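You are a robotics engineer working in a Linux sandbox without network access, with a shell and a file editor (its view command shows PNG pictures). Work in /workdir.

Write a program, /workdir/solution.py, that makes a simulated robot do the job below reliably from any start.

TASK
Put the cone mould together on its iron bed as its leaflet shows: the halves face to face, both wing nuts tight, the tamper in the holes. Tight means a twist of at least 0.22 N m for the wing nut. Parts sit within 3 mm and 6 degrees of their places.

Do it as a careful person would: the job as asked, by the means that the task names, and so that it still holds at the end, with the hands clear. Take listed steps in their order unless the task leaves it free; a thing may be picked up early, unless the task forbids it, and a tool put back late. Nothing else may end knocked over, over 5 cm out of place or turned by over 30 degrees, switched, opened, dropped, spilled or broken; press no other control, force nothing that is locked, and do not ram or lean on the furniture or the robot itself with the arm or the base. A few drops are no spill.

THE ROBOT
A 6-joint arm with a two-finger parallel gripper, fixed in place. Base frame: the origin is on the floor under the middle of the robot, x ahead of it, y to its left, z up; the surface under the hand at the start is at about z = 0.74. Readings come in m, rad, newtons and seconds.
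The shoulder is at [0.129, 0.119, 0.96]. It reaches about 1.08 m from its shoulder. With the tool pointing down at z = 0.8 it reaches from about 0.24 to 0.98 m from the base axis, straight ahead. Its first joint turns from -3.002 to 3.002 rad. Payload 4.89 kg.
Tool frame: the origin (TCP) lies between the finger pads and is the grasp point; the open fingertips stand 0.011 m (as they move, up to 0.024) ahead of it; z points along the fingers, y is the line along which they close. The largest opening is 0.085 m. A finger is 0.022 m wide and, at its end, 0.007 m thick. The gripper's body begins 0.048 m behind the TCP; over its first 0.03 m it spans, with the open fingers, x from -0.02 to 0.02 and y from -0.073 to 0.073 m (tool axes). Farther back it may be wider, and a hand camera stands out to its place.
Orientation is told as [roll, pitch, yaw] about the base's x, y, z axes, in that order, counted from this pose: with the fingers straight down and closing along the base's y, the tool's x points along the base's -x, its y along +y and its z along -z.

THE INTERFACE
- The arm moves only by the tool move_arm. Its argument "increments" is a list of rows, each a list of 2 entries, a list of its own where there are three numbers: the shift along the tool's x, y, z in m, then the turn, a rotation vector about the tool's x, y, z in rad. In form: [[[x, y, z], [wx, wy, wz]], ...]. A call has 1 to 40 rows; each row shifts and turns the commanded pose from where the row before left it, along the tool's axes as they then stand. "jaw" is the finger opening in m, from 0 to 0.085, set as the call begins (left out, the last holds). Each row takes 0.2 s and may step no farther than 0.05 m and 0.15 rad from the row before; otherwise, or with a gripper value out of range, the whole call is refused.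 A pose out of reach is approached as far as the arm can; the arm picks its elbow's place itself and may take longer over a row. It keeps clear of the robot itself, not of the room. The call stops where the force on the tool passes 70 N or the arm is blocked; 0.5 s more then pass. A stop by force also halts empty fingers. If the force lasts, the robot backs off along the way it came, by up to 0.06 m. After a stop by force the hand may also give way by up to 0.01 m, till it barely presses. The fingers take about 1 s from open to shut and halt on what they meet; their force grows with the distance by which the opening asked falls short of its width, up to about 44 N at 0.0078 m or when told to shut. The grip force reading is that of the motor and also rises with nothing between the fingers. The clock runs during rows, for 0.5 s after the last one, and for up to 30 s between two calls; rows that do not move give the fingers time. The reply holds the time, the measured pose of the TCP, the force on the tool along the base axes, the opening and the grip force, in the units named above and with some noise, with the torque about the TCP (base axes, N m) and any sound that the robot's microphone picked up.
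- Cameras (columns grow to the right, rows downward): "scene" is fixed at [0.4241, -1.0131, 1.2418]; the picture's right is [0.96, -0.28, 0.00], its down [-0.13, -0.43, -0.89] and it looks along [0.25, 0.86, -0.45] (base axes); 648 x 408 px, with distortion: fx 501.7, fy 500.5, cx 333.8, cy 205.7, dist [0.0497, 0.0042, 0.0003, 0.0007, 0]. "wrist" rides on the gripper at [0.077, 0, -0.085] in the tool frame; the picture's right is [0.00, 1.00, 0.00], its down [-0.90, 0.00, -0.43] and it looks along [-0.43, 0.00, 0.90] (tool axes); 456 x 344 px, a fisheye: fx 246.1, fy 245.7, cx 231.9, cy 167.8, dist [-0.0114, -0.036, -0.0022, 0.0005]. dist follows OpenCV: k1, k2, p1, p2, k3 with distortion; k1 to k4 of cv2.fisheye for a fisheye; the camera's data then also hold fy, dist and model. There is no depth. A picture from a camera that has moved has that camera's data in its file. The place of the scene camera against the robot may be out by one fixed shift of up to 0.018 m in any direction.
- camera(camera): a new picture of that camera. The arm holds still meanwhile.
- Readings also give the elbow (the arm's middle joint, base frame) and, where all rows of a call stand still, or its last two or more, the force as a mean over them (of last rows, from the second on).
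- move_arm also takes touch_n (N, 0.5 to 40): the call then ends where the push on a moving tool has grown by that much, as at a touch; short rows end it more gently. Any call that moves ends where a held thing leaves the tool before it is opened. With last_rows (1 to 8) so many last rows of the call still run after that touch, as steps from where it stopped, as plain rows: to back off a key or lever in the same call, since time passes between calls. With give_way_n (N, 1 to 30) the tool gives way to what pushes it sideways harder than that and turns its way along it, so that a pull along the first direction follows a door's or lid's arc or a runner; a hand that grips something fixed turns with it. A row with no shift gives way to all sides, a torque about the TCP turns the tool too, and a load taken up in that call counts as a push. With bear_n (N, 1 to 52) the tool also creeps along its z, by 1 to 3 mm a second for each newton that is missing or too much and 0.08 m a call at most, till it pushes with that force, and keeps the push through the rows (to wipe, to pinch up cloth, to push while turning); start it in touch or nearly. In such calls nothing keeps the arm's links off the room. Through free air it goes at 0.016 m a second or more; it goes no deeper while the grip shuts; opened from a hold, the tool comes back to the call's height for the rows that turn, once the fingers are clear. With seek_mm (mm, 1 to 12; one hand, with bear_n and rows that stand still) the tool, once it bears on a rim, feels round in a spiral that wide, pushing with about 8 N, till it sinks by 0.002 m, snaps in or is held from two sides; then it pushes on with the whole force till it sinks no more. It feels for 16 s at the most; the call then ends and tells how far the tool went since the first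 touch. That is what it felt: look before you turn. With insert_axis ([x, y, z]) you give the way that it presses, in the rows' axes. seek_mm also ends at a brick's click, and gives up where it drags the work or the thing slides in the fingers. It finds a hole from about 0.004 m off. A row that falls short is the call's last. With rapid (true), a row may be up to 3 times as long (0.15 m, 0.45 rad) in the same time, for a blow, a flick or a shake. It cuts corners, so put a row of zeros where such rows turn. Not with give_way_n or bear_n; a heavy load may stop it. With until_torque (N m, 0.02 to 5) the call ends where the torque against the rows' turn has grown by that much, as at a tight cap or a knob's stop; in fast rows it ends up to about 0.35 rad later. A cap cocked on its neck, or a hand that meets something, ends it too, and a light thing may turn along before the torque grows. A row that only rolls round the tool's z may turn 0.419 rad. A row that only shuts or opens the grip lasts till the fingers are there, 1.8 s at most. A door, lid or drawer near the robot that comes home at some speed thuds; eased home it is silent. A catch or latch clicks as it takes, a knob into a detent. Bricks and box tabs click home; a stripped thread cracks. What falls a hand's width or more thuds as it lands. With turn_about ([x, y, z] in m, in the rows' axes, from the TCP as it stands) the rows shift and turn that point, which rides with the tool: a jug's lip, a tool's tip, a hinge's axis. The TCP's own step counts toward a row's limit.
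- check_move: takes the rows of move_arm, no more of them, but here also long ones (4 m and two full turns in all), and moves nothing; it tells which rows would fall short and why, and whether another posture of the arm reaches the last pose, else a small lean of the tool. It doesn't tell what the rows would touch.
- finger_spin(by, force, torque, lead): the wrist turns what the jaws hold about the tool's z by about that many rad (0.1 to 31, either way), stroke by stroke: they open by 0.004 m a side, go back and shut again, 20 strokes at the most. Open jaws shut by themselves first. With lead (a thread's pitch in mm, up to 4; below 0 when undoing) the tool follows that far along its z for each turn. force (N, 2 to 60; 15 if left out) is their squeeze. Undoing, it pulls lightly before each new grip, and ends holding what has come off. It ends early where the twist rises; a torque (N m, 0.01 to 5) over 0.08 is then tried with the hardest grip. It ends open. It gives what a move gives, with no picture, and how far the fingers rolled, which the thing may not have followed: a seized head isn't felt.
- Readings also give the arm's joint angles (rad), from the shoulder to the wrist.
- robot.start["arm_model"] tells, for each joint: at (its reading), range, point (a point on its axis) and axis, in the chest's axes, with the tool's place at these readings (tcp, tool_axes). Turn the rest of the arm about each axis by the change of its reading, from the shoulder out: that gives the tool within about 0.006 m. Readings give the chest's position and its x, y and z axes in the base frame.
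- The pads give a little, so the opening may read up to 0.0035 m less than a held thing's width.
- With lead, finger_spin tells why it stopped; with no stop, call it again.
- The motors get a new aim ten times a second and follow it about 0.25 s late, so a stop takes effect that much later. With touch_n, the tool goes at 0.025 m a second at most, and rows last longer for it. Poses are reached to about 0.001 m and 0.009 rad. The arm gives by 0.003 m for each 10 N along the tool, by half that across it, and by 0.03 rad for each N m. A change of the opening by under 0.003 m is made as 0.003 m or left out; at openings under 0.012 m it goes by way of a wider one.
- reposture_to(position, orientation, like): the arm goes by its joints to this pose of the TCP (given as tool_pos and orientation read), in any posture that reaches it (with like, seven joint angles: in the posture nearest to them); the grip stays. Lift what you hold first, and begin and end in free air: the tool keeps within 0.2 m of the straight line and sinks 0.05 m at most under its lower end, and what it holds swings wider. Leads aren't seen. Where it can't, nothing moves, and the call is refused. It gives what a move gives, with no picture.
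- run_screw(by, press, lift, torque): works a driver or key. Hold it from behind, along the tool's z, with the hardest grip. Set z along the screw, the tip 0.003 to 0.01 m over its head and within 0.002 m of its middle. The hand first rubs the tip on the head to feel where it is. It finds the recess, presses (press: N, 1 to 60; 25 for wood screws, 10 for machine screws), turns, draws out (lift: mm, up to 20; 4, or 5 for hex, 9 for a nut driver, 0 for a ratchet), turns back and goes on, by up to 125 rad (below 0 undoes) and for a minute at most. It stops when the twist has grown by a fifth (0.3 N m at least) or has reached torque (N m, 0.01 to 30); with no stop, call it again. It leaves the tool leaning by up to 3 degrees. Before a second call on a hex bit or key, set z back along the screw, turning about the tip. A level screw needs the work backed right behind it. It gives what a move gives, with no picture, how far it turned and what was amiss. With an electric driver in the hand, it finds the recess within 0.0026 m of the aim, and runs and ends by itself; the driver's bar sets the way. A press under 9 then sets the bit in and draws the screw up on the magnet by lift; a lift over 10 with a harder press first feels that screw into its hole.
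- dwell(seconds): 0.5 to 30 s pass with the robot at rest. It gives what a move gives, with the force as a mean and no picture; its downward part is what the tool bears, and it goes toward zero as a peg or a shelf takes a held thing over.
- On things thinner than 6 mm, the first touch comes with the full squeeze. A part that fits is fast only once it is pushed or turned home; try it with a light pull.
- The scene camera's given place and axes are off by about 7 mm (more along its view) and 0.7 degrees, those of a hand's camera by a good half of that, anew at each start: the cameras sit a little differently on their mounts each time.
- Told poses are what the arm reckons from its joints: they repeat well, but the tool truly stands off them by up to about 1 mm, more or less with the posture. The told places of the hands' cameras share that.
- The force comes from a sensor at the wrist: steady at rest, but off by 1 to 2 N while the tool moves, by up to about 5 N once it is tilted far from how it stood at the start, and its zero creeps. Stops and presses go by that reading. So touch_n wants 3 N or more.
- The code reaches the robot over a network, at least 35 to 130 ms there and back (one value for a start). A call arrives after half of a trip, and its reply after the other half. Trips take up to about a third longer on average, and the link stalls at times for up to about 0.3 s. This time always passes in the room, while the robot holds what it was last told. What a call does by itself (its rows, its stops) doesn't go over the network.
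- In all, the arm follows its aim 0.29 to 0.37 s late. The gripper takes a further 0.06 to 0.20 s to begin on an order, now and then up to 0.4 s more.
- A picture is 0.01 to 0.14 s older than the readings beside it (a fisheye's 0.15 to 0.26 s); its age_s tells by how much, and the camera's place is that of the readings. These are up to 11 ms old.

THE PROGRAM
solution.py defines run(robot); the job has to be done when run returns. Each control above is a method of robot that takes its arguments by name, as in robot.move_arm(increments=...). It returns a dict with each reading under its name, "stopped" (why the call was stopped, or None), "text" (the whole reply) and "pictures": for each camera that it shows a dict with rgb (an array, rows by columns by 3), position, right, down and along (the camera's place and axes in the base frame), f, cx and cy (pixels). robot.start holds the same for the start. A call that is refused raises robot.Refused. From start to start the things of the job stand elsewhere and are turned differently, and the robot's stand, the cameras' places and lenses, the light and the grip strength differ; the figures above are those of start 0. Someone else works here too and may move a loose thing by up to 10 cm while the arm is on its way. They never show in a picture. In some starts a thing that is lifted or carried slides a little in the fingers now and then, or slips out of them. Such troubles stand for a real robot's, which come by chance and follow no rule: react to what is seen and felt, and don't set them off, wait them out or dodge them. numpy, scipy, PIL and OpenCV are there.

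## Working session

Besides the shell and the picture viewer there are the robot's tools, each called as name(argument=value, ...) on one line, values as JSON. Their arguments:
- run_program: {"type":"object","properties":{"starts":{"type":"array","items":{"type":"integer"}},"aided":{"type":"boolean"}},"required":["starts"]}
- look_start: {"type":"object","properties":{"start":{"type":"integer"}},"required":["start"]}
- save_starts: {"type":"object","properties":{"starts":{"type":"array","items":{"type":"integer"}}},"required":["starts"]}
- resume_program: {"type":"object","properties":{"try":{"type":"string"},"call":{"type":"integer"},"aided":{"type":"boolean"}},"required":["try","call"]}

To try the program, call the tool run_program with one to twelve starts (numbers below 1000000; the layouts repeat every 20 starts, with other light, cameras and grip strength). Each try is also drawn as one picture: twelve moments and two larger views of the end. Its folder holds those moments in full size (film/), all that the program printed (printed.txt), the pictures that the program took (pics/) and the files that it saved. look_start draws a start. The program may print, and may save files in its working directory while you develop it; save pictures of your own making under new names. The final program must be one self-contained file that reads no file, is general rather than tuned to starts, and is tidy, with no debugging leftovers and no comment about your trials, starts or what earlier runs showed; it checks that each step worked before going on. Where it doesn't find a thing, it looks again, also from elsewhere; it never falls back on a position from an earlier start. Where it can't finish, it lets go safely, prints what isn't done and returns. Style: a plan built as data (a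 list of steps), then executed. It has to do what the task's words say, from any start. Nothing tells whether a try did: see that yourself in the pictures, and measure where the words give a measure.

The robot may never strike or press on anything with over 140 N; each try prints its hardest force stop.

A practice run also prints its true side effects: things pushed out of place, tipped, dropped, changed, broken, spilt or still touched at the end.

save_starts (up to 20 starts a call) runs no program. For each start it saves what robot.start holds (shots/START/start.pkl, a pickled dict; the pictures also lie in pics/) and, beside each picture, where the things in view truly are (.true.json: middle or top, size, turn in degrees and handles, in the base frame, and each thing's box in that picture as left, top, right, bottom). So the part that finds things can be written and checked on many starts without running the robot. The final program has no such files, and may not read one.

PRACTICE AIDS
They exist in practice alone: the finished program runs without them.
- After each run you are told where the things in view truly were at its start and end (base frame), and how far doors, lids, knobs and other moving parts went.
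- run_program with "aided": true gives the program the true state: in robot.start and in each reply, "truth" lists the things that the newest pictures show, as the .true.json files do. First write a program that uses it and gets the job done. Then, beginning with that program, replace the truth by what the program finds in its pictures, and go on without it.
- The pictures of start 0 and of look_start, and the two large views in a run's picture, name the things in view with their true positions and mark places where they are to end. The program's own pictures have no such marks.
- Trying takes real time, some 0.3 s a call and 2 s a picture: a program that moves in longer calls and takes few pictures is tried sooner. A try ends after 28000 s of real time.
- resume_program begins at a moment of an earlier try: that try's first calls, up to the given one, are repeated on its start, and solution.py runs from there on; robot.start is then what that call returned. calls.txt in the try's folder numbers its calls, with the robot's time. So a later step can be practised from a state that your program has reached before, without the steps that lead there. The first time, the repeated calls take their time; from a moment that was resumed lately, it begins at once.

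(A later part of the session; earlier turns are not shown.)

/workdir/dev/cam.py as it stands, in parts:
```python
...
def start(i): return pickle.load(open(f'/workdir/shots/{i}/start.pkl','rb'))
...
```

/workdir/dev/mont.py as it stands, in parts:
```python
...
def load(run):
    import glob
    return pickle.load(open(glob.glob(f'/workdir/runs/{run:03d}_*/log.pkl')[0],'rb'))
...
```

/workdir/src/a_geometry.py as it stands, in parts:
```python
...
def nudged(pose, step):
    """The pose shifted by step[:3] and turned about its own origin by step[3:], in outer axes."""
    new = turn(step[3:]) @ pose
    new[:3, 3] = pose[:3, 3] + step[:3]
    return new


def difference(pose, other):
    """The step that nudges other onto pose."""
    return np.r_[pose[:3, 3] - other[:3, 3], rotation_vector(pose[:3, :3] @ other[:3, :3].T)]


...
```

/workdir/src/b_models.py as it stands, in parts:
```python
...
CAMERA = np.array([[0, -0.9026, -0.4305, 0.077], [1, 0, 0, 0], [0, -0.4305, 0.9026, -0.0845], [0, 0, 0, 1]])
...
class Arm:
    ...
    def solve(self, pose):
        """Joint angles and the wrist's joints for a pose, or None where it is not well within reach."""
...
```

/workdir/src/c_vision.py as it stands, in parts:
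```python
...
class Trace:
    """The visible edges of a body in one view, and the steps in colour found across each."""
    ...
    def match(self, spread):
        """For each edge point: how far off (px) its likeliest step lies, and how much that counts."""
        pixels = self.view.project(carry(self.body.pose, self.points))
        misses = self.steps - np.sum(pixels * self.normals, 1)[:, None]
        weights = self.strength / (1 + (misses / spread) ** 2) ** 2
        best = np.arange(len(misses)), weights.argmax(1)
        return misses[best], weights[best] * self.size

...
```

```bash
cd /workdir; cat src/b_models.py; cat src/c_vision.py
```

```text
# ------------------------------------------------------------------ the things of the job

TABLE, RED, BRASS, WALNUT, PINE, IRON, STEEL, PAPER = range(8)
HOLES = (-37.5, -12.5, 12.5, 37.5)
STUD_X, STUD_TOP = 88.0, 83.5
POCKET_FLOOR, BED_TOP, MOULD_TOP, PLATE_TOP, REST_TOP = 14.0, 20.0, 60.0, 70.0, 42.5
HALF_TURN = turn(Z, np.pi)


def bed_shape():
    """Origin on the table under its middle, x along it."""
    shape = Shape(3.0)
    outline = rectangle(-107.7, 107.7, -35.7, 35.7)
    shape.solid(outline, 0, POCKET_FLOOR, IRON)
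    for side in (np.eye(4), HALF_TURN):
        shape.solid(rectangle(58, 107.7, -35.7, 35.7), 0, BED_TOP - 0.5, IRON, side)
        shape.solid(rectangle(-58, 58, 18, 35.7), 0, BED_TOP - 0.5, IRON, side)
        shape.solid(rectangle(-12, 12, 35.7, 58), 0, 4.2, IRON, side)
        shape.solid(rectangle(-4, 4, 44, 52), 4.2, 7, STEEL, side)
        shape.line(level([(-12, 36), (-12, 58), (12, 58), (12, 36)], 4.2), False, side)
    shape.line(level(rectangle(-107.9, 107.9, -35.9, 35.9), 0.7), True)
    shape.line(level(rectangle(-107.8, 107.8, -35.8, 35.8), BED_TOP - 0.7), True)
    shape.line(level(rectangle(-58, 58, -18, 18), BED_TOP - 0.2), True)
    for x in (-STUD_X, STUD_X):
        shape.rod(x, 0, 3.9, BED_TOP, MOULD_TOP, IRON)
        shape.rod(x, 0, 4.0, MOULD_TOP, STUD_TOP - 1, STEEL)
        shape.ring(x, 0, 3.2, STUD_TOP)
    return shape


def rest_shape():
    """The tamper's wooden rest: two posts on a sole."""
    shape = Shape()
    shape.block(rectangle(-50.2, 50.2, -19.8, 19.8), 0, 4.5, PINE)
    for side in (np.eye(4), HALF_TURN):
        shape.block(rectangle(50.2, 61.7, -19.8, 19.8), 0, REST_TOP, PINE, side)
    return shape


def half_shape():
    """Origin at the foot of the grooved face, y into the metal."""
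    shape = Shape()
    outline = rectangle(-56, 56, 0, 16)
    shape.solid(outline, 0, 46, BRASS)
    shape.line(level(outline, 0), True)
    shape.line(level([(-56, 0), (-56, 16), (56, 16), (56, 0)], 46))
    for x, y in outline:
        shape.line([(x, y, 0), (x, y, 46)])
    lands = [-56] + [x + side for x in HOLES for side in (-9, 9)] + [56]
    for start, end in zip(lands[::2], lands[1::2]):
        shape.line([(start, 0, 46), (end, 0, 46)])
    for x in HOLES:
        shape.ring(x, 0, 9, 46, 0, np.pi)
        shape.line([(x - 9, 0, 46), (x - 1, 0, 6)])
        shape.line([(x + 9, 0, 46), (x + 1, 0, 6)])
    return shape


def clamp_shape():
    """Origin at the foot of its hole; the jaws point along -x."""
    shape = Shape()
    shape.solid(rectangle(-31.7, 12.5, -23.8, 23.8), 0, 34, RED)
    shape.solid(rectangle(-43.6, -31.7, 16.5, 23.8), 0, 34, RED)
    shape.solid(rectangle(-43.6, -31.7, -23.8, -16.5), 0, 34, RED)
    shape.frame(np.array([(12.5, -23.8), (12.5, 23.8), (-43.6, 23.8), (-43.6, 16.5), (-31.7, 16.5),
                          (-31.7, -16.5), (-43.6, -16.5), (-43.6, -23.8)]), 0.2, 33.8)
    for z in (0, 34):
        shape.ring(0, 0, 4.3, z)
    return shape


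def plate_shape():
    """Origin in the middle of its underside."""
    shape = Shape()
    outline = rectangle(-101.7, 101.7, -20.9, 20.9)
    shape.solid(outline, 0, 9.7, STEEL)
    shape.frame(outline, 0.3, 9.5)
    for x, radius in [(-STUD_X, 4.5), (STUD_X, 4.5)] + [(x, 9.5) for x in HOLES]:
        shape.ring(x, 0, radius, 9.7)
        shape.ring(x, 0, radius, 0)
        metal = np.hypot(shape.skin[:, 0] - x * MM, shape.skin[:, 1]) > (radius + 1) * MM
        shape.skin, shape.normals, shape.colours = shape.skin[metal], shape.normals[metal], shape.colours[metal]
    return shape


def nut_shape():
    """Origin in the middle of its seat, wings along x."""
    shape = Shape(1.2)
    shape.rod(0, 0, 8.3, 0, 11.2, STEEL, rims=(0, 11.2), top_radius=7.9)
    wing = np.array([(8.1, 2.6), (16.1, 5.3), (19.5, 17.8), (18.6, 20.3), (15.7, 21.7), (13.1, 21.5),
                     (11.0, 19.9), (6.4, 11.1)])
    for side in (np.eye(4), HALF_TURN):
        upright = side @ turn(X, np.pi / 2)
        shape.solid(wing, -1.2, 1.2, STEEL, upright)
        for z in (-1.0, 1.0):
            shape.line(level(wing, z), False, upright)
    for z in (0, 11.2):
        shape.ring(0, 0, 3.8, z)
    return shape


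def tamper_shape():
    """Origin in the middle of the bar's underside; the pins point along -z."""
    shape = Shape()
    shape.solid(rectangle(-60.7, 60.7, -8.5, 8.5), 0, 17.7, WALNUT)
    shape.frame(rectangle(-60.7, 60.7, -8.3, 8.3), 0.3, 17.5)
    for x in HOLES:
        shape.rod(x, 0, 8.6, -9, 0, STEEL, rims=(-9,))
        shape.rod(x, 0, 0.9, -34, -9, STEEL, rims=(-34,), top_radius=1.6)
    return shape


# ------------------------------------------------------------------ the hand

CAMERA = np.array([[0, -0.9026, -0.4305, 0.077], [1, 0, 0, 0], [0, -0.4305, 0.9026, -0.0845], [0, 0, 0, 1]])
DOWN = turn(Y, np.pi)
WIDEST = 0.085


def tip_depth(opening):
    """How far the fingertips stand ahead of the TCP; they swing on links."""
    return np.sqrt(0.0575 ** 2 - (opening / 2 - 0.0057) ** 2) - 0.033


@functools.lru_cache(maxsize=None)
def hand_shape(opening_mm):
    """Fingers, body, camera and wrist in the tool frame. Only the pads have edges."""
    shape = Shape(2.0)
    inner, tip = opening_mm / 2, tip_depth(opening_mm * MM) / MM
    swing = 0.8 * (1 - opening_mm / 85) - 0.13
    elbow = 30.6 + 31.8 * np.cos(swing), -83.5 + 31.8 * np.sin(swing)
    links = np.float32([(inner + 1, tip - 39), (inner + 14, tip - 38), (inner + 32, tip - 47),
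                        (elbow[0] + 8, elbow[1] + 4), (elbow[0] + 6, -97), (7, -97), (7, -75)])
    links = cv2.convexHull(links)[:, 0].astype(float)
    sideways = np.array([[0, 0, 1, 0], [1, 0, 0, 0], [0, 1, 0, 0], [0, 0, 0, 1.0]])
    for side in (np.eye(4), HALF_TURN):
        shape.solid(rectangle(-11, 11, inner, inner + 6.7), tip - 37.4, tip, None, side)
        shape.solid(rectangle(-7.5, 7.5, inner + 6.7, inner + 13.5), tip - 40, tip - 5, None, side)
        shape.solid(links, -19.5, 19.5, None, side @ sideways)
    shape.solid(rectangle(-20, 20, -25, 25), -80, -65, None)
    shape.solid(arc(0, 0, 40, count=13)[:-1], -150, -78, None)
    shape.solid(arc(0, 0, 48, count=13)[:-1], -300, -150, None)
    shape.solid(rectangle(-59, -30, -18, 18), -135, -78, None)
    shape.solid(rectangle(-14, 14, -14, 14), -26, 0, None, shift(*CAMERA[:3, 3] * (1 / MM - 1)) @ CAMERA)
    shape.solid(rectangle(30, 80, -6, 6), -125, -95, None)
    return shape


def pads_shape(opening):
    """The edges of the finger pads that the wrist camera sees sharply."""
    shape = Shape(1.5)
    inner, tip = opening / MM / 2 + 0.2, tip_depth(opening) / MM + 0.3
    for side in (1, -1):
        near, far = side * inner, side * (inner + 6.6)
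        shape.line([(11, far, tip - 5), (11, far, tip - 35)])
        shape.line([(11, far, tip - 37.3), (11, near, tip - 37.3)])
        shape.line([(-11, near, tip - 5), (-11, near, tip - 35)])
        shape.line([(-7, near, tip), (7, near, tip)])
    return shape


class Arm:
    """Closed-form kinematics, for the posture that the arm starts in."""

    def __init__(self, start):
        model = start["arm_model"]
        used = [0, 1, 3, 4, 5, 6]
        self.zero = np.array(model["at"])[used]
        self.limits = np.array(model["range"])[used]
        self.points = np.array(model["point"])[used] + start["chest position"]
        self.axes = unit(np.array(model["axis"])[used])
        self.home = np.eye(4)
        self.home[:3, :3] = Rotation.from_matrix(np.transpose(model["tool_axes"])).as_matrix()
        self.home[:3, 3] = np.array(model["tcp"]) + start["chest position"]
        self.offset = (self.points[5] - self.points[0]) @ self.axes[1]
        self.upper, self.fore, self.link = (np.linalg.norm(np.cross(self.points[b] - self.points[a], self.axes[1]))
                                            for a, b in ((1, 2), (2, 3), (3, 5)))
        self.tool_length = np.linalg.norm(self.home[:3, 3] - self.points[5])

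    def forward(self, joints):
        pose = np.eye(4)
        for point, axis, angle in zip(self.points, self.axes, joints - self.zero):
            pose = pose @ shift(*point) @ turn(axis, angle) @ shift(*-point)
        return pose @ self.home

    def solve(self, pose):
        """Joint angles and the wrist's joints for a pose, or None where it is not well within reach."""
        along = pose[:3, 2]
        wrist = pose[:3, 3] - self.tool_length * along - self.points[0]
        pan = heading(wrist) - np.arcsin(min(1.0, self.offset / np.hypot(*wrist[:2])))
        out, side = np.array([np.cos(pan), np.sin(pan), 0]), np.array([-np.sin(pan), np.cos(pan), 0])
        link = unit(np.cross(along, side))
        first = wrist - self.link * link
        span = np.hypot(first @ out, first[2])
        cosine = (span ** 2 - self.upper ** 2 - self.fore ** 2) / (2 * self.upper * self.fore)
        if abs(cosine) > np.cos(0.2) or abs(along @ side) > 0.93:
            return None
        bend = np.arccos(cosine)
        lift = np.arctan2(first @ out, first[2]) - np.arctan2(self.fore * np.sin(bend),
                                                                self.upper + self.fore * np.cos(bend))
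        pitch = np.arctan2(-link[2], link @ out)
        roll = np.arctan2(pose[:3, 0] @ np.cross(along, -link), -pose[:3, 0] @ link)
        joints = np.array([pan, lift, bend, lift + bend - pitch, np.arccos(along @ side), roll])
        if np.any(joints < self.limits[:, 0] + 0.03) or np.any(joints > self.limits[:, 1] - 0.1):
            return None
        return joints, self.points[0] + np.array([wrist, first, first - 0.127 * side])


# ------------------------------------------------------------------ pictures and model fitting

@dataclass(eq=False)
class Body:
    """A shape at a pose. It is expected at anchor, within slack (shift, then turn, in base axes)."""
    shape: Shape
    pose: np.ndarray
    slack: np.ndarray = field(default_factory=lambda: np.array([0.02, 0.02, 0.02, 0.5, 0.5, 0.5]))
    anchor: np.ndarray = None


class View:
    """One picture with its camera. mount corrects the told place of the camera, in its own axes."""

    def __init__(self, picture, mount, tool=None, opening=None):
        self.picture, self.mount, self.tool, self.opening = picture, mount, tool, opening
        self.told = np.eye(4)
        self.told[:3] = np.transpose([picture[key] for key in ("right", "down", "along", "position")])
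        self.told[:3, :3] = Rotation.from_matrix(self.told[:3, :3]).as_matrix()
        self.rgb = cv2.GaussianBlur(picture["rgb"].astype(np.float32), (0, 0), 0.6)
        rows, columns = np.indices(self.rgb.shape[:2])
        self.clear = np.zeros(rows.shape, bool)
        self.clear[3:-3, 3:-3] = True
        if picture["model"] == "fisheye":
            self.clear &= np.hypot(columns - picture["cx"], rows - picture["cy"]) < 0.95 * picture["f"]

    @property
    def pose(self):
        return self.told @ self.mount

    def lens(self, points):
        x, y, z = np.moveaxis(points, -1, 0)
        k = self.picture["dist"]
        if self.picture["model"] == "fisheye":
            radius = np.hypot(x, y) + 1e-12
            angle = np.arctan2(radius, z)
            scale = angle * np.polyval([k[3], k[2], k[1], k[0], 1], np.minimum(angle, 1.4) ** 2) / radius
            u, v = x * scale, y * scale
        else:
            x, y = x / np.maximum(z, 1e-3), y / np.maximum(z, 1e-3)
            square = x * x + y * y
            scale = np.polyval([k[4], k[1], k[0], 1], np.minimum(square, 2.0))
            u = x * scale + 2 * k[2] * x * y + k[3] * (square + 2 * x * x)
            v = y * scale + k[2] * (square + 2 * y * y) + 2 * k[3] * x * y
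        return np.stack([self.picture["cx"] + self.picture["f"] * u, self.picture["cy"] + self.picture["fy"] * v], -1)

    def project(self, points):
        return self.lens(carry(inverse(self.pose), points))

    def at(self, image, pixels):
        """The image's values at the nearest pixels."""
        height, width = image.shape[:2]
        return image[np.clip(np.rint(pixels[..., 1]), 0, height - 1).astype(int),
                     np.clip(np.rint(pixels[..., 0]), 0, width - 1).astype(int)]

    def sees(self, points, blockers):
        seen = self.at(self.clear, self.project(points))
        for body in blockers:
            if seen.any():
                back = inverse(body.pose)
                seen[seen] = ~body.shape.hides(carry(back, self.pose[:3, 3]), carry(back, points[seen]))
        return seen


class Trace:
    """The visible edges of a body in one view, and the steps in colour found across each."""

    def __init__(self, body, view, blockers, reach):
        self.body, self.view = body, view
        points, tangents = body.shape.edges(carry(inverse(body.pose), view.pose[:3, 3]))
        seen = view.sees(carry(body.pose, points), [body] + [b for b in blockers if b is not body])
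        self.points = points[seen]
        pixels = view.project(carry(body.pose, self.points))
        along = view.project(carry(body.pose, self.points + MM * tangents[seen])) - pixels
        self.size = np.minimum(np.linalg.norm(along, axis=1) * body.shape.spacing / 2.5, 1.0)
        along = unit(along)
        self.normals = along[:, ::-1] * [1, -1]
        offsets = np.arange(-reach - 1.0, reach + 1.1, 0.5)
        self.steps = np.zeros((len(pixels), len(offsets) - 4))
        self.strength = np.zeros_like(self.steps)
        if not len(pixels):
            return
        across = (pixels[:, None] + offsets[:, None] * self.normals[:, None]).astype(np.float32)
        profile = sum(cv2.remap(view.rgb, across + (slide * along[:, None]).astype(np.float32), None, cv2.INTER_CUBIC)
                      for slide in (-1, 0, 1)) / 3
        slope = np.linalg.norm(profile[:, 2:] - profile[:, :-2], axis=2)
        before, here, after = slope[:, :-2], slope[:, 1:-1], slope[:, 2:]
        peak = (here > before) & (here >= after) & view.at(view.clear, across[:, 2:-2])
        fine = 0.25 * (after - before) / np.maximum(2 * here - before - after, 1e-6)
        self.steps = np.sum(pixels * self.normals, 1)[:, None] + offsets[2:-2] + np.where(peak, fine, 0)
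        self.strength = np.where(peak, here ** 2 / (here ** 2 + 8.0 ** 2) * (1 + here / 100), 0)

    def match(self, spread):
        """For each edge point: how far off (px) its likeliest step lies, and how much that counts."""
        pixels = self.view.project(carry(self.body.pose, self.points))
        misses = self.steps - np.sum(pixels * self.normals, 1)[:, None]
        weights = self.strength / (1 + (misses / spread) ** 2) ** 2
        best = np.arange(len(misses)), weights.argmax(1)
        return misses[best], weights[best] * self.size

    def slopes(self):
        """How each miss changes with a nudge of the body, and with one of the camera on its mount."""
        camera = self.view.pose
        places = carry(self.body.pose, self.points)
        local = carry(inverse(camera), places)
        pixels = self.view.lens(local)
        rate = np.stack([np.sum((self.view.lens(local + 1e-6 * axis) - pixels) * self.normals, 1) / 1e-6
                         for axis in (X, Y, Z)], 1)
        outer = rate @ camera[:3, :3].T
        return (np.c_[outer, np.cross(places - self.body.pose[:3, 3], outer)],
                -np.c_[rate, np.cross(local, rate)])
```

```bash
cd /workdir; cat dev/measure.py; cat dev/base.py; cat dev/cam.py; cat dev/mont.py; cat dev/t.py
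```

```text
import sys; sys.path.insert(0,'/workdir/dev')
from mont import *
exec(open('/workdir/src/a_geometry.py').read()+open('/workdir/src/c_vision.py').read())
np.set_printoptions(precision=3,suppress=True,linewidth=170)
def bed(d):
    s=Shape(3.0); L,W,H,pl,pw,pd=[d[k] for k in 'L W H pl pw pd'.split()]
    s.solid(rectangle(-L,L,-W,W),0,H-pd,0)
    for r in (rectangle(-L,-pl,-W,W),rectangle(pl,L,-W,W),rectangle(-L,L,pw,W),rectangle(-L,L,-W,-pw)): s.solid(r,0,H,0)
    s.frame(rectangle(-L,L,-W,W),0,H); s.line(level(rectangle(-pl,pl,-pw,pw),H),True); s.line(level(rectangle(-pl,pl,-pw,pw),H-pd),True)
    for g in (1,-1):
        s.rod(g*d['sx'],0,d['sr0'],H,d['sm'],0); s.rod(g*d['sx'],0,d['sr'],d['sm'],d['st'],0,rims=(d['st'],))
        s.block(rectangle(-d['tw'],d['tw'],W,d['tl']),0,d['th'],0,turn(Z,(g<0)*np.pi))
    return s
def plate(d):
    s=Shape(2.0); s.block(rectangle(-d['L'],d['L'],-d['W'],d['W']),0,d['H'],0)
    for g in (1,-1): s.ring(g*d['sx'],0,d['sr'],d['H'])
    for g in (-1.5,-.5,.5,1.5): s.ring(g*d['p'],0,d['r'],d['H'])
    return s
def clamp(d):
    s=Shape(2.0); a,b,c,W,w,w2,H=[d[k] for k in 'a b c W w w2 H'.split()]
    s.solid(rectangle(-b,a,-W,W),0,H,0); s.solid(rectangle(-c,-b,w,W),0,H,0); s.solid(rectangle(-c,-b,-W,-w),0,H,0)
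    s.frame(np.array([(a,-W),(a,W),(-c,W),(-c,w2),(-b,w),(-b,-w),(-c,-w2),(-c,-W)]),0,H); s.ring(0,0,d['r'],H)
    return s
def half(d):
    s=Shape(2.0); L,W,H,p,r=[d[k] for k in 'L W H p r'.split()]
    s.solid(rectangle(-L,L,0,W),0,H,0)
    s.line(level(rectangle(-L,L,0,W),0),True); s.line(level(np.array([(-L,0),(-L,W),(L,W),(L,0)]),H))
    for x,y in rectangle(-L,L,0,W): s.line([(x,y,0),(x,y,H)])
    for g in (-1.5,-.5,.5,1.5): s.ring(g*p,0,r,H,0,np.pi)
    xs=[-L]+[g*p+k*r for g in (-1.5,-.5,.5,1.5) for k in (-1,1)]+[L]
    for a,b in zip(xs[::2],xs[1::2]): s.line([(a,0,H),(b,0,H)])
    return s
def tamper(d):
    s=Shape(2.0); s.block(rectangle(-d['L'],d['L'],-d['W'],d['W']),0,d['H'],0)
    for g in (-1.5,-.5,.5,1.5):
        s.rod(g*d['p'],0,d['r'],-d['c'],0,0,rims=(-d['c'],)); s.rod(g*d['p'],0,d['r1'],-d['e'],-d['c'],0,rims=(-d['e'],),top_radius=d['r0'])
    return s
def nut(d):
    s=Shape(1.0); s.rod(0,0,d['r'],0,d['h'],0,rims=(0,d['h']),top_radius=d['r1'])
    w=np.array([(d['x%d'%i],d['z%d'%i]) for i in range(8)])
    for g in (0,np.pi):
        T=turn(Z,g)@turn(X,np.pi/2); s.solid(w,-d['t'],d['t'],0,T)
        for z in (-d['t'],d['t']): s.line(level(w,z),False,T)
    return s
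def rest(d):
    s=Shape(2.0); s.block(rectangle(-d['l'],d['l'],-d['W0'],d['W0']),0,d['h'],0)
    for g in (0,np.pi): s.block(rectangle(d['l'],d['L'],-d['W'],d['W']),0,d['H'],0,turn(Z,g))
    return s
def pads(d):
    s=Shape(1.5)
    for g in (0,np.pi): s.block(rectangle(-d['x'],d['x'],d['w'],d['w']+d['t']),d['tip']-d['l'],d['tip'],0,turn(Z,g))
    return s
def toolpose(v):
    C=np.eye(4); C[:3,:3]=np.array([[0,1,0],[-0.9024,0,-0.431],[-0.431,0,0.9024]]).T
    return C
def draw(v,bodies,s=3,c=None,w=300,h=230,block=None):
    if c is None: c=v.project(bodies[0].pose[:3,3][None])[0]
    im=crop(v.picture['rgb'],c,w,h,s)
    for b in bodies:
        t=Trace(b,v,block or bodies,2)
        for q in v.project(carry(b.pose,t.points)):
            cv2.circle(im,tuple(np.rint((q-c+[w/2,h/2])*s*16).astype(int)),12,(255,0,255),-1,cv2.LINE_AA,4)
    return im
def solve(items,mount,cal,spreads=(6,4,3,2,1.5,1,1,.7,.7,.7),dimsfrom=3):
    # items: [maker,dims,free,Body,views]
    for it,spread in enumerate(spreads):
        n=6+sum(6+len(i[2]) for i in items); H=np.zeros((n,n)); g=np.zeros(n); o=6; q=[]
        H[:6,:6]=np.diag(1/np.array([.004]*3+[.007]*3)**2)*(1 if cal else 1e9); g[:6]=-H[:6,:6]@difference(mount,np.eye(4))*cal
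        for mk,d,free,b,views in items:
            b.shape=mk(d); alts=[mk({**d,k:d[k]+0.002}) for k in free]; W=[]
            for v in views:
                t=Trace(b,v,[i[3] for i in items if i[0] not in (pads,)],max(2,2*spread))
                if not len(t.points): continue
                m,w=t.match(spread); Jb,Jc=t.slopes(); J=np.zeros((len(m),n)); J[:,o:o+6]=Jb; J[:,:6]=Jc
                eye=carry(inverse(b.pose),v.pose[:3,3]); P=b.shape.edges(eye)[0]
                idx=[np.argmin(np.linalg.norm(P-p,axis=1)) for p in t.points]
                for k,a in enumerate(alts):
                    Q=a.edges(eye)[0]
                    if len(Q)==len(P): J[:,o+6+k]=np.sum(((Q-P)[idx]@b.pose[:3,:3].T)*Jb[:,:3],1)/0.002
                H+=J.T@(J*w[:,None]); g+=J.T@(w*m); W.append(np.mean(np.abs(m)<0.6))
            Pr=np.diag(1/b.slack**2); H[o:o+6,o:o+6]+=Pr; g[o:o+6]+=Pr@difference(b.anchor,b.pose)
            for k in range(len(free)): H[o+6+k,o+6+k]+=2 if it>=dimsfrom else 1e9
            o+=6+len(free); q.append(np.round(W,2))
        x=np.linalg.solve(H,g); mount[:]=mount@nudged(np.eye(4),x[:6]); o=6
        for mk,d,free,b,views in items:
            b.pose=nudged(b.pose,x[o:o+6])
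            for k,key in enumerate(free): d[key]+=x[o+6+k]
            o+=6+len(free)
    print('mount',difference(mount,np.eye(4))*1000)
    for (mk,d,free,b,views),w in zip(items,q): print(mk.__name__,b.pose[:3,3]*1000,np.degrees(Rotation.from_matrix(b.pose[:3,:3]).as_euler('xyz')),{k:round(float(v),2) for k,v in d.items()},w)
def flat(T,z=1e-5,t=1e-4): return Body(None,T,np.array([.02,.02,z,t,t,.5]),T.copy())
if __name__=='__main__':
    mount=np.eye(4); L=load(4); M=load(3)
    V=lambda tag,S=L:[View(pic(r),mount) for r in S if r['tag']==tag]
    D=lambda **k:k
    r=np.radians
    items=[[bed,D(L=107,W=35.5,H=18,pl=58,pw=17.5,pd=6,sx=87,sr0=4,sr=4,sm=60,st=80,tw=12,tl=56,th=4),None,flat(shift(.774,-.340,.74)@turn(Z,np.pi/2)),V('bed')],
     [plate,D(L=102,W=21,H=10,sx=87,sr=5,p=25,r=9.5),None,flat(shift(.599,-.499,.74)@turn(Z,r(99))),V('plate')],
     [clamp,D(a=13,b=31,c=43,W=24,w=16.5,w2=16.5,H=34,r=4.5),None,flat(shift(.668,-.332,.74)@turn(Z,r(66))@shift(.015)),V('clamp')+V('bed')],
     [half,D(L=56,W=16,H=46,p=25,r=9),None,flat(shift(.68,-.062,.74)@turn(Z,r(178))@shift(0,-.008)),V('half',M)],
     [tamper,D(L=61,W=9,H=18,p=25,r=8.7,c=9,e=34,r0=2,r1=1),None,flat(shift(.571,-.141,.749)@turn(Z,r(88))@turn(X,np.pi/2)@shift(0,0,.008),.001,.02),V('tamper')],
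     [nut,D(r=8.5,r1=8.2,h=11,t=1.5,**{k+str(i):v for i,p in enumerate([(8,3),(16,5.3),(19.5,18),(18.8,20.7),(16,22),(13,21.8),(11,20),(6.5,11)]) for k,v in zip('xz',p)}),None,flat(shift(.724,-.508,.7485)@turn(Z,r(-52))@turn(X,np.pi/2)@shift(0,0,-.011),.0001,.02),V('nut')+V('nut',M)],
     [rest,D(l=49,L=61,W=20,W0=19.5,h=6,H=42),None,flat(shift(.775,-.17,.74)),V('rest')]]
    for i in items: i[2]=list(i[1]); i[3].shape=i[0](i[1])
    solve(items[:1],mount,1,(10,8,6,6,4,4,3,3,2,2,1.5,1.5,1,1),2)
    solve(items,mount,0,(6,6,4,4,3,3,2,2,1.5,1),4)
    solve(items,mount,1,(1.5,1,1,1,.7,.7,.7,.7),0)
    B=[i[3] for i in items]
    grid([draw(items[0][4][k],B,2.6,None,320,210) for k in (1,4)]+[draw(i[4][1],[i[3]],5.2,None,160,105) for i in items[2:5]]+[draw(items[5][4][1],[items[5][3]],10.4,None,80,52.5),draw(items[1][4][0],[items[1][3]],2.6,None,320,210),draw(items[6][4][0],[items[6][3]],4,None,208,136.5)],2,'/workdir/v/a.png')
    pickle.dump(mount,open('/workdir/dev/mount0.pkl','wb'))
import pickle
import numpy as np, cv2
from scipy.spatial.transform import Rotation as Rot
R0=np.diag([-1.,1,-1])
Z=[[0,0,0],[0,0,0]]
def rv(v): return Rot.from_rotvec(v).as_matrix()
def logR(R): return Rot.from_matrix(R).as_rotvec()
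def pose(r): return np.array(r['tool_pos']), Rot.from_euler('xyz',r['orientation']).as_matrix()@R0
def down(yaw): return rv([0,0,yaw])@R0
class Arm:
    def __init__(s,robot):
        s.robot=robot; s.r=robot.start; s.log=[]; s.cmd=pose(s.r); s.track=True
    def rows(s,p1,R1,step=0.04,turn=0.13):
        p0,Ra=s.cmd if s.track else pose(s.r)
        p1=np.array(p1,float)
        w=logR(Ra.T@R1); n=max(1,int(np.ceil(max(np.linalg.norm(p1-p0)/step,np.linalg.norm(w)/turn))))
        out=[];R=Ra
        for i in range(n):
            out.append([(R.T@(p1-p0)/n).tolist(),(w/n).tolist()]); R=R@rv(w/n)
        return out
    def go(s,p,R,step=0.04,still=2,**k):
        rows=s.rows(p,R,step)+[Z]*still
        while rows:
            s.r=s.robot.move_arm(increments=rows[:40],**k); rows=rows[40:]
        q,Q=pose(s.r); s.cmd=(np.array(p,float),R)
        print('go',np.round(p,4),'err',np.round((q-p)*1000,1),np.round(logR(Q@R.T),4),s.r['stopped'],s.r['wrist_force'],s.r['width'])
        return s.r
    def look(s,tag,cam='wrist'):
        r=dict(s.robot.camera(camera=cam)); r['tag']=tag; r['state']=s.r; s.log.append(r); return r
    def save(s): pickle.dump(s.log,open('log.pkl','wb'))
CAM=np.array([0.077,0,-0.085]); ALONG=np.array([-0.431,0,0.9024])
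def view(target,dist,yaw,lean=0.0):
    R=down(yaw)@rv([0,lean,0])
    return np.array(target)-R@(CAM+dist*ALONG),R
import numpy as np, cv2, json, pickle
def proj(p, X):
    X=np.asarray(X,float).reshape(-1,3)-np.array(p['position'])
    x=X@np.array(p['right']); y=X@np.array(p['down']); z=X@np.array(p['along'])
    d=p['dist']
    if p['model']=='fisheye':
        r=np.hypot(x,y)+1e-12; t=np.arctan2(r,z); t2=t*t
        td=t*(1+t2*(d[0]+t2*(d[1]+t2*(d[2]+t2*d[3]))))
        return np.c_[p['cx']+p['f']*td*x/r, p['cy']+p['fy']*td*y/r]
    x=x/z;y=y/z;r2=x*x+y*y;k=1+r2*(d[0]+r2*(d[1]+r2*d[4]))
    return np.c_[p['cx']+p['f']*(x*k+2*d[2]*x*y+d[3]*(r2+2*x*x)), p['cy']+p['fy']*(y*k+d[2]*(r2+2*y*y)+2*d[3]*x*y)]
def start(i): return pickle.load(open(f'/workdir/shots/{i}/start.pkl','rb'))
def truth(i):
    d={}
    for c in ('scene','wrist'):
        for t in json.load(open(f'/workdir/shots/{i}/pics/000_{c}.true.json'))['things']:
            d[(t['name'],tuple(t['centre']))]=t
    return [t for k,t in sorted(d.items())]
PARTS=('mould half','end clamp','filling plate','pin tamper','wing nut')
import cv2, numpy as np, pickle
def load(run):
    import glob
    return pickle.load(open(glob.glob(f'/workdir/runs/{run:03d}_*/log.pkl')[0],'rb'))
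def pic(r): return list(r['pictures'].values())[0]
def grid(ims,n,path):
    ims=list(ims)
    while len(ims)%n: ims.append(np.zeros_like(ims[0]))
    cv2.imwrite(path,np.vstack([np.hstack(ims[j:j+n]) for j in range(0,len(ims),n)])[...,::-1])
def crop(im,c,w,h,s):
    M=np.array([[s,0,s*(w/2-c[0])],[0,s,s*(h/2-c[1])]],float)
    return cv2.warpAffine(im,M,(int(w*s),int(h*s)),flags=cv2.INTER_CUBIC)
import sys; sys.path.insert(0,'/workdir/dev')
from mont import *
import cam
exec(''.join(open('/workdir/src/'+f).read() for f in ('a_geometry.py','b_models.py','c_vision.py')))
np.set_printoptions(precision=3,suppress=True,linewidth=170)
from base import pose
def P(e):
    p,R=pose(e); T=np.eye(4);T[:3,:3]=R;T[:3,3]=p; return T
arm=Arm(cam.start(0)); print(arm.offset,arm.upper,arm.fore,arm.link,arm.tool_length)
L=load(4)
for e in L[17:40:3]:
    q=np.array(e['state']['joint angles'])[[0,1,3,4,5,6]]; r=arm.solve(P(e['state']))
    print(None if r is None else r[0]-q, difference(arm.forward(q),P(e['state']))*1000)
ims=[]
for k in (7,2,5):
    e=L[k]; v=View(pic(e),np.eye(4)); T=P(e['state']); S=hand_shape(round(e['state']['width']*1000))
    c=v.project(carry(T,[[0,0,-0.07]]))[0]; im=crop(v.picture['rgb'],c,220,300,2.5); im=(255*(im/255)**0.6).astype(np.uint8)
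    for cs in S.corners:
        q=(v.project(carry(T,cs))-c+[110,150])*2.5
        cv2.polylines(im,[cv2.convexHull(np.rint(q).astype(np.int32))],True,(255,0,255),1,cv2.LINE_AA)
    ims.append(im)
grid(ims,3,'/workdir/v/a.png')
```

View /workdir/start0/pics/000_scene.png

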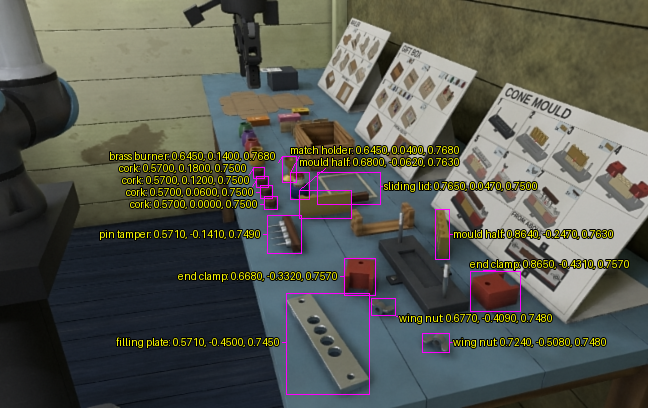

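View /workdir/start0/pics/000_wrist.png

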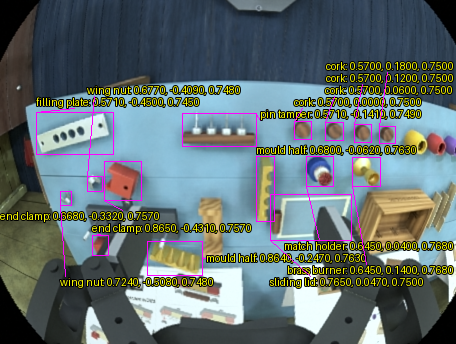

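```bash
cd /workdir; ls v runs/004_start0 runs/004_start0/pics | head -120; cat shots/0/pics/000_scene.true.json | head -c 2500; python -c "
import pickle
s=pickle.load(open('shots/0/start.pkl','rb'))
print(s.keys()); print(s['arm_model']); print({k:v for k,v in s['pictures']['wrist'].items() if k!='rgb'})"
```

```text
runs/004_start0:
calls.txt
film
film.png
log.pkl
pics
printed.txt
solution.py

runs/004_start0/pics:
000_scene.json
000_scene.png
000_wrist.json
000_wrist.png
032_scene.json
032_scene.png
034_scene.json
034_scene.png
036_scene.json
036_scene.png
038_scene.json
038_scene.png
040_scene.json
040_scene.png
042_scene.json
042_scene.png
044_scene.json
044_scene.png
046_scene.json
046_scene.png
050_wrist.json
050_wrist.png
052_wrist.json
052_wrist.png
055_wrist.json
055_wrist.png
057_wrist.json
057_wrist.png
060_wrist.json
060_wrist.png
062_wrist.json
062_wrist.png
065_wrist.json
065_wrist.png
067_wrist.json
067_wrist.png
069_wrist.json
069_wrist.png
073_wrist.json
073_wrist.png
076_wrist.json
076_wrist.png
078_wrist.json
078_wrist.png
081_wrist.json
081_wrist.png
083_wrist.json
083_wrist.png
085_wrist.json
085_wrist.png
088_wrist.json
088_wrist.png
090_wrist.json
090_wrist.png
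093_wrist.json
093_wrist.png
099_wrist.json
099_wrist.png
102_wrist.json
102_wrist.png
104_wrist.json
104_wrist.png
106_wrist.json
106_wrist.png
112_wrist.json
112_wrist.png
114_wrist.json
114_wrist.png
116_wrist.json
116_wrist.png
119_wrist.json
119_wrist.png
124_wrist.json
124_wrist.png
126_wrist.json
126_wrist.png
128_wrist.json
128_wrist.png
131_wrist.json
131_wrist.png
136_wrist.json
136_wrist.png
138_wrist.json
138_wrist.png
140_wrist.json
140_wrist.png
142_wrist.json
142_wrist.png
147_wrist.json
147_wrist.png
150_wrist.json
150_wrist.png
152_wrist.json
152_wrist.png
154_wrist.json
154_wrist.png
159_wrist.json
159_wrist.png
161_wrist.json
161_wrist.png
163_wrist.json
163_wrist.png
166_wrist.json
166_wrist.png

v:
a.png
b.png
c0.png
c1.png
{"time_s": 0.0, "things": [{"name": "mould half", "centre": [0.864, -0.247, 0.763], "size": [0.112, 0.016, 0.046], "yaw": -113.0, "tilt": 0, "foot_top_z": [0.74, 0.786], "box": [435, 209, 449, 259]}, {"name": "end clamp", "centre": [0.668, -0.332, 0.757], "size": [0.056, 0.048, 0.034], "yaw": 66.0, "tilt": 0, "foot_top_z": [0.74, 0.774], "box": [344, 258, 375, 295]}, {"name": "mould half", "centre": [0.68, -0.062, 0.763], "size": [0.112, 0.016, 0.046], "yaw": 178.0, "tilt": 0, "foot_top_z": [0.74, 0.786], "box": [299, 190, 351, 218]}, {"name": "end clamp", "centre": [0.865, -0.431, 0.757], "size": [0.056, 0.048, 0.034], "yaw": -178.0, "tilt": 0, "foot_top_z": [0.74, 0.774], "box": [470, 271, 520, 311]}, {"name": "filling plate", "centre": [0.571, -0.45, 0.745], "size": [0.204, 0.042, 0.01], "yaw": -81.0, "tilt": 0, "foot_top_z": [0.74, 0.75], "box": [286, 293, 369, 394]}, {"name": "pin tamper", "centre": [0.571, -0.141, 0.749], "size": [0.122, 0.018, 0.052], "yaw": 88.0, "tilt": 90, "foot_top_z": [0.74, 0.758], "box": [267, 215, 301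, 253]}, {"name": "wing nut", "centre": [0.724, -0.508, 0.748], "size": [0.039, 0.017, 0.022], "yaw": -52.0, "tilt": 90, "foot_top_z": [0.74, 0.757], "box": [422, 333, 449, 352]}, {"name": "wing nut", "centre": [0.677, -0.409, 0.748], "size": [0.039, 0.017, 0.022], "yaw": 125.0, "tilt": 90, "foot_top_z": [0.74, 0.757], "box": [371, 298, 395, 315]}, {"name": "cork", "centre": [0.57, 0.0, 0.75], "size": [0.028, 0.028, 0.021], "yaw": -90.0, "tilt": 0, "foot_top_z": [0.74, 0.761], "box": [264, 196, 277, 209]}, {"name": "match holder", "centre": [0.645, 0.04, 0.768], "size": [0.043, 0.043, 0.056], "yaw": -90.0, "tilt": 0, "foot_top_z": [0.74, 0.796], "box": [290, 172, 309, 199]}, {"name": "cork", "centre": [0.57, 0.06, 0.75], "size": [0.028, 0.028, 0.021], "yaw": -90.0, "tilt": 0, "foot_top_z": [0.74, 0.761], "box": [260, 185, 272, 198]}, {"name": "cork", "centre": [0.57, 0.12, 0.75], "size": [0.028, 0.028, 0.021], "yaw": -90.0, "tilt": 0, "foot_top_z": [0.74, 0.761], "box": [256, 176, 268, 187]}, {"name": "brass burner", "centre": [0.645, 0.14, 0.768], "size": [0.043, 0.043, 0.056], "yaw": -90.0, "tilt": 0, "foot_top_z": [0.74, 0.796], "box": [282, 156, 296, 182]}, {"name": "sliding lid", "centre": [0.765, 0.047, 0.75], "size": [0.168, 0.11, 0.021], "yaw": -90.0, "tilt": 0, "foot_top_z": [0.74, 0.761], "box": [317, 172, 380, 204]}, {"name": "cork", "centre": [0.57, 0.18, 0.75], "size": [0.028, 0.028, 0.021], "yaw": -90.0, "tilt": 0,dict_keys(['stopped', 'text', 'time', 'tool_pos', 'orientation', 'wrist_force', 'wrist_torque', 'width', 'grasp_force', 'joint angles', 'elbow', 'chest position', 'chest axes', 'pictures', 'arm_model'])
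{'at': [-0.525, -0.03752, 0.0, 1.82143, 1.78442, 1.57115, -0.52569], 'range': [[-2.96706, 2.96706], [-1.65806, 1.95477], [0.0, 0.0], [0.03491, 2.86234], [-1.15192, 4.76475], [-2.96706, 2.96706], [-3.05433, 3.05433]], 'point': [[0.06, 0.0, 0.0], [0.1292, 0.1194, 0.0], [0.1292, 0.1194, 0.0], [0.0497, 0.0141, 0.4247], [0.3812, -0.178, 0.3418], [0.4449, -0.0681, 0.3418], [0.5314, -0.1183, 0.2418]], 'axis': [[0.0, 0.0, 1.0], [0.5012, 0.8653, 0.0], [0.0, 0.0, 0.0], [0.5012, 0.8653, 0.0], [-0.5012, -0.8653, 0.0], [-0.8653, 0.5012, -0.0005], [0.0003, -0.0006, -1.0]], 'slides': [False, False, False, False, False, False, False], 'tcp': [0.5315, -0.1183, 0.0998], 'tool_axes': [[-1.0, -0.0006, -0.0003], [-0.0006, 1.0, -0.0006], [0.0003, -0.0006, -1.0]]}
{'position': array([ 0.4549, -0.1195,  1.1444]), 'right': array([-9.e-04,  1.e+00,  4.e-04]), 'down': array([9.024e-01, 6.000e-04, 4.310e-01]), 'along': array([ 4.310e-01,  8.000e-04, -9.024e-01]), 'f': 246.1, 'cx': 231.9, 'cy': 167.8, 'fy': 245.7, 'dist': array([-0.0114, -0.036 , -0.0022,  0.0005]), 'model': 'fisheye', 'age_s': 0.256}
```

```bash
cd /workdir; python - <<'E'
import re
s=open('src/b_models.py').read()
s=s.replace("self.offset = (self.points[5] - self.points[0]) @ self.axes[1]","self.offset = (self.points[4] - self.points[0]) @ self.axes[1]")
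s=s.replace("((1, 2), (2, 3), (3, 5)))","((1, 2), (2, 3), (3, 4)))")
s=s.replace("np.linalg.norm(self.home[:3, 3] - self.points[5])","np.linalg.norm(self.home[:3, 3] - self.points[4])")
open('src/b_models.py','w').write(s)
s=open('src/c_vision.py').read()
old=s[s.index("class View:"):s.index("        self.rgb = cv2.Gauss")]
new='''class View:
    """One picture. A wrist picture has the tool's pose, and a mount that corrects the camera's place."""

    def __init__(self, picture, tool=None, mount=np.eye(4)):
        self.picture, self.tool, self.mount = picture, tool, mount
        if tool is None:
            self.told = np.eye(4)
            self.told[:3] = np.transpose([picture[key] for key in ("right", "down", "along", "position")])
        else:
            self.told = tool @ CAMERA
        self.blockers = []
'''
s=s.replace(old,new)
s=s.replace("        for body in blockers:\n            if seen.any():","        for body in [*blockers, *self.blockers]:\n            if seen.any():")
s+='''

def refine(sightings, others=(), spreads=(4, 3, 2, 1.5, 1, 1, 0.7, 0.7), mount=None):
    """Moves bodies, and the camera on its mount if that is given, till their edges lie on those in the views.

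    sightings maps each body to its views. Gives the share of each body's edges that were found."""
    bodies, found = list(sightings), {}
    size = 6 * len(bodies) + 6
    for spread in spreads:
        stiffness, pull = np.zeros((size, size)), np.zeros(size)
        stiffness[-6:, -6:] = np.diag(MOUNT_SLACK ** -2.0) * (1e12 if mount is None else 1)
        if mount is not None:
            pull[-6:] = difference(np.eye(4), mount) / MOUNT_SLACK ** 2
        for index, body in enumerate(bodies):
            own = np.arange(6 * index, 6 * index + 6)
            both = np.r_[own, size - 6:size]
            stiffness[own, own] += body.slack ** -2.0
            pull[own] += difference(body.anchor, body.pose) / body.slack ** 2
            hits = total = 0.0
            for view in sightings[body]:
                trace = Trace(body, view, others, max(2.0, 2 * spread))
                if len(trace.points):
                    misses, weights = trace.match(spread)
                    slopes = np.hstack(trace.slopes())
                    stiffness[np.ix_(both, both)] += slopes.T @ (slopes * weights[:, None])
                    pull[both] += slopes.T @ (weights * misses)
                    hits, total = hits + np.minimum(weights, trace.size).sum(), total + trace.size.sum()
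            found[body] = hits / (total + 5)
        step = np.linalg.solve(stiffness, pull).reshape(-1, 6)
        for body, nudge in zip(bodies, step):
            body.pose = nudged(body.pose, nudge)
        if mount is not None:
            mount[:] = mount @ nudged(np.eye(4), step[-1])
    return found
'''
s=s.replace('''@dataclass(eq=False)
class Body:''','''MOUNT_SLACK = np.array([0.004, 0.004, 0.004, 0.007, 0.007, 0.007])


@dataclass(eq=False)
class Body:''')
s=s.replace('''    anchor: np.ndarray = None
''','''    anchor: np.ndarray = None

    def __post_init__(self):
        self.anchor = self.pose if self.anchor is None else self.anchor
''')
open('src/c_vision.py','w').write(s)
s=open('dev/t.py').read()
s=s[:s.index("ims=[]")]
open('dev/t.py','w').write(s)
E
export OPENBLAS_NUM_THREADS=1; python dev/t.py; grep -n "" runs/005_start0/printed.txt | head -70
```

```text
0.13398859922906006 0.4250018633789272 0.39200390836458043 3.773102761853164e-05 0.2618847074573084
[-0.001  0.35  -0.714 -0.365 -0.001 -0.   ] [ 0.537  0.579  1.274 -1.209 -0.485  0.919]
[ 0.     0.324 -0.667 -0.343  0.001 -0.001] [-0.124  0.176  0.116  0.186 -0.707 -1.087]
None [-0.206 -0.55   0.05  -1.236  0.161 -0.099]
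[ 0.001  0.218 -0.464 -0.247 -0.     0.001] [ 0.04  -0.612 -0.057 -0.61  -0.492 -0.323]
[ 0.001  0.224 -0.476 -0.253  0.001  0.   ] [ 0.368  0.111 -0.185  0.176 -1.277 -0.213]
[-0.011  0.09  -0.284 -0.195 -0.002 -0.012] [-0.21  -0.461 -0.344  0.504  1.659 -0.788]
[ 0.005  0.345 -0.642 -0.298 -0.002  0.005] [ 0.17  -0.5    0.677 -0.331 -0.029  0.692]
None [ 0.23   0.52  -0.344  0.054  2.137  2.695]
1:go [ 0.7754 -0.341   0.86  ] err [ 0.1 -0.5 -0.1] [ 0.001  -0.     -0.0058] None [0.2, -0.4, -0.2] 0.0852
2:from above, offsets
3:[ 0.1 -0.5 -0.1] [0.0, -0.001, 1.565] [-0.616, 0.84, 0.0, 1.103, 1.941, 1.569, -2.182]
4:[-0.  -0.5  0. ] [0.0, -0.001, 1.565] [-0.616, 0.84, 0.0, 1.101, 1.941, 1.569, -2.182]
5:[-0.2 -0.6 -0.1] [0.0, -0.001, 1.565] [-0.616, 0.84, 0.0, 1.101, 1.941, 1.569, -2.182]
6:[-0.5 -0.5  0.3] [0.0, -0.001, 1.565] [-0.616, 0.84, 0.0, 1.101, 1.939, 1.569, -2.182]
7:[-0.1 -0.4  0.1] [0.0, -0.001, 1.565] [-0.614, 0.841, 0.0, 1.098, 1.939, 1.569, -2.18]
8:[-0.2 -0.5  0. ] [0.0, -0.001, 1.565] [-0.614, 0.841, 0.0, 1.098, 1.939, 1.569, -2.18]
9:[-0.3 -0.6 -0.3] [0.0, -0.001, 1.565] [-0.614, 0.841, 0.0, 1.098, 1.939, 1.569, -2.18]
10:[-0.5 -0.6 -0.1] [0.0, -0.001, 1.565] [-0.614, 0.841, 0.0, 1.098, 1.939, 1.569, -2.18]
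11:[-0.7 -0.7  0.1] [0.0, -0.001, 1.565] [-0.614, 0.841, 0.0, 1.098, 1.939, 1.569, -2.18]
12:[0.  0.1 0.2] [0.0, -0.001, 1.565] [-0.613, 0.843, 0.0, 1.094, 1.937, 1.569, -2.18]
13:[-0.2  0.   0.1] [0.0, -0.001, 1.565] [-0.613, 0.843, 0.0, 1.094, 1.937, 1.569, -2.18]
14:[-0.5  0.   0.4] [0.0, -0.001, 1.565] [-0.613, 0.843, 0.0, 1.094, 1.937, 1.569, -2.18]
15:same again
16:[-0.5  0.  -0.4] [0.0, -0.001, 1.565]
17:[-0.5  0.  -0.5] [0.0, -0.001, 1.565]
18:[-0.3  0.  -0.4] [0.0, -0.001, 1.565]
19:[-0.3  0.  -0.5] [0.0, -0.001, 1.565]
20:y ramp
21:go [ 0.7782 -0.3407  0.86  ] err [-0.3 -0.3 -0.5] [ 0.001  -0.     -0.0058] None [-0.1, 0.4, 0.6] 0.0852
22:go [ 0.7782 -0.3404  0.86  ] err [-0.3 -0.6 -0.4] [ 0.001  -0.     -0.0058] None [0.2, 0.5, 0.9] 0.0852
23:go [ 0.7782 -0.3401  0.86  ] err [-0.  -0.2 -0.5] [ 0.001  -0.     -0.0058] None [0.1, 0.2, 0.4] 0.0852
24:go [ 0.7782 -0.3398  0.86  ] err [-0.  -0.5 -0.6] [ 0.001  -0.     -0.0058] None [-0.1, 0.0, 0.6] 0.0852
25:go [ 0.7782 -0.3395  0.86  ] err [-0.  -0.8 -0.5] [ 0.001  -0.     -0.0058] None [0.1, 0.0, 0.4] 0.0852
26:go [ 0.7782 -0.3392  0.86  ] err [-0.  -1.1 -0.5] [ 0.001  -0.     -0.0058] None [-0.4, 0.3, 0.3] 0.0852
27:go [ 0.7782 -0.3389  0.86  ] err [-0.7 -0.1 -0.4] [ 0.001  -0.     -0.0058] None [0.0, 0.1, 0.8] 0.0852
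28:go [ 0.7782 -0.3386  0.86  ] err [-0.7 -0.4 -0.4] [ 0.001  -0.     -0.0058] None [0.1, -0.2, 1.0] 0.0852
29:go [ 0.7782 -0.3383  0.86  ] err [-0.7 -0.7 -0.4] [ 0.001  -0.     -0.0058] None [0.0, 0.0, 0.3] 0.0852
30:go [ 0.7782 -0.338   0.86  ] err [-0.8 -0.  -0.5] [ 0.001  -0.     -0.0058] None [0.1, -0.4, 0.2] 0.0852
31:1.5 steps
32:go [ 0.7782 -0.338   0.8585] err [-0.6 -0.   0. ] [ 0.001  -0.     -0.0058] None [0.2, -0.2, 0.2] 0.0852
33:go [ 0.7782 -0.338   0.857 ] err [-0.7 -0.  -0.6] [ 0.001  -0.     -0.0058] None [0.9, 0.4, 0.2] 0.0852
34:go [ 0.7782 -0.338   0.8555] err [-0.5 -0.2  0.2] [ 0.001  -0.     -0.0058] None [-0.1, 0.4, 0.7] 0.0852
35:go [ 0.7782 -0.338   0.854 ] err [-0.3 -0.  -0.4] [ 0.001  -0.     -0.0058] None [0.8, 0.5, 0.3] 0.0852
36:go [ 0.7782 -0.338   0.8525] err [-0.7  0.1  0.1] [ 0.001  -0.     -0.0058] None [0.0, 0.0, 0.2] 0.0852
37:go [ 0.7782 -0.338   0.851 ] err [-0.6 -0.2 -0.6] [ 0.001  -0.     -0.0058] None [0.0, -0.7, 0.7] 0.0852
38:go [ 0.7782 -0.338   0.8495] err [-0.6 -0.  -0.1] [ 0.001  -0.     -0.0058] None [0.3, -0.6, 0.5] 0.0852
39:go [ 0.7782 -0.338   0.848 ] err [-0.3 -0.3 -0.4] [ 0.001  -0.     -0.0058] None [0.3, -0.5, 0.9] 0.0852
40:go [ 0.7754 -0.341   0.86  ] err [-0.4 -0.4 -0.2] [ 0.002  -0.002   0.0022] None [0.4, 0.6, -0.1] 0.0032
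41:go [ 0.7754 -0.341   0.86  ] err [-0.4 -0.4 -0.2] [ 0.002  -0.002   0.0022] None [0.5, 0.9, 0.2] 0.0032
42:go [ 0.7754 -0.341   0.795 ] err [-0.3 -0.5  0.1] [ 0.002  -0.002   0.0022] None [0.5, -0.1, -0.5] 0.0032
43:go [ 0.7754 -0.341   0.755 ] err [-0.1 -0.7 22.7] [0.002  0.     0.0022] stopped in row 14: the force on the tool changed by as much as was asked; the commanded pose now lies on the row's line, as far along as the tool got [0.2, 0.1, 0.8] 0.0032
44:pocket time: 60.1
45:tool_pos: [0.7753, -0.3417, 0.7777]
46:orientation: [0.0, -0.002, 1.573]
47:wrist_force: [0.2, 0.1, 0.8]
48:wrist_torque: [0.0, 0.03, -0.02]
49:width: 0.0032
50:grasp_force: 0.1
51:joint angles: [-0.616, 0.93, 0.0, 1.159, 2.089, 1.569, -2.189]
52:elbow: [0.3421, -0.191, 1.2141]
53:joints allow a turn about the tool's z of: [5.236, -0.873]
54:chest position: [0.0001, -0.0001, 0.9599]
55:chest axes: [[1.0, 0.0, 0.0], [0.0, 1.0, 0.0], [0.0, 0.0, 1.0]]
56:stopped in row 14: the force on the tool changed by as much as was asked; the commanded pose now lies on the row's line, as far along as the tool got
57:[0.7753, -0.3417, 0.7777] [0.3, -0.1, 0.4]
58:go [ 0.7754 -0.341   0.86  ] err [-0.1  0.6  0.1] [ 0.002  -0.002   0.0022] None [0.5, -0.1, 0.0] 0.0032
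59:go [ 0.8044 -0.321   0.86  ] err [-0.5  0.7 -0.5] [0.002  0.     0.0022] None [0.3, -0.3, -0.8] 0.0032
60:go [ 0.8044 -0.321   0.795 ] err [-0.2  0.9 -0.3] [ 0.002  -0.002   0.0022] None [0.7, -0.1, 0.1] 0.0032
61:go [ 0.8044 -0.321   0.755 ] err [-0.1  0.7 29.2] [0.002  0.     0.0022] stopped in row 9: the force on the tool changed by as much as was asked; the commanded pose now lies on the row's line, as far along as the tool got [0.1, 0.8, 0.7] 0.0032
62:top time: 68.3
63:tool_pos: [0.8043, -0.3203, 0.7842]
64:orientation: [0.0, -0.002, 1.573]
65:wrist_force: [0.1, 0.8, 0.7]
66:wrist_torque: [-0.11, 0.02, 0.0]
67:width: 0.0032
68:grasp_force: 0.1
69:joint angles: [-0.572, 0.963, 0.0, 1.073, 2.037, 1.569, -2.145]
70:elbow: [0.357, -0.1829, 1.2019]
```

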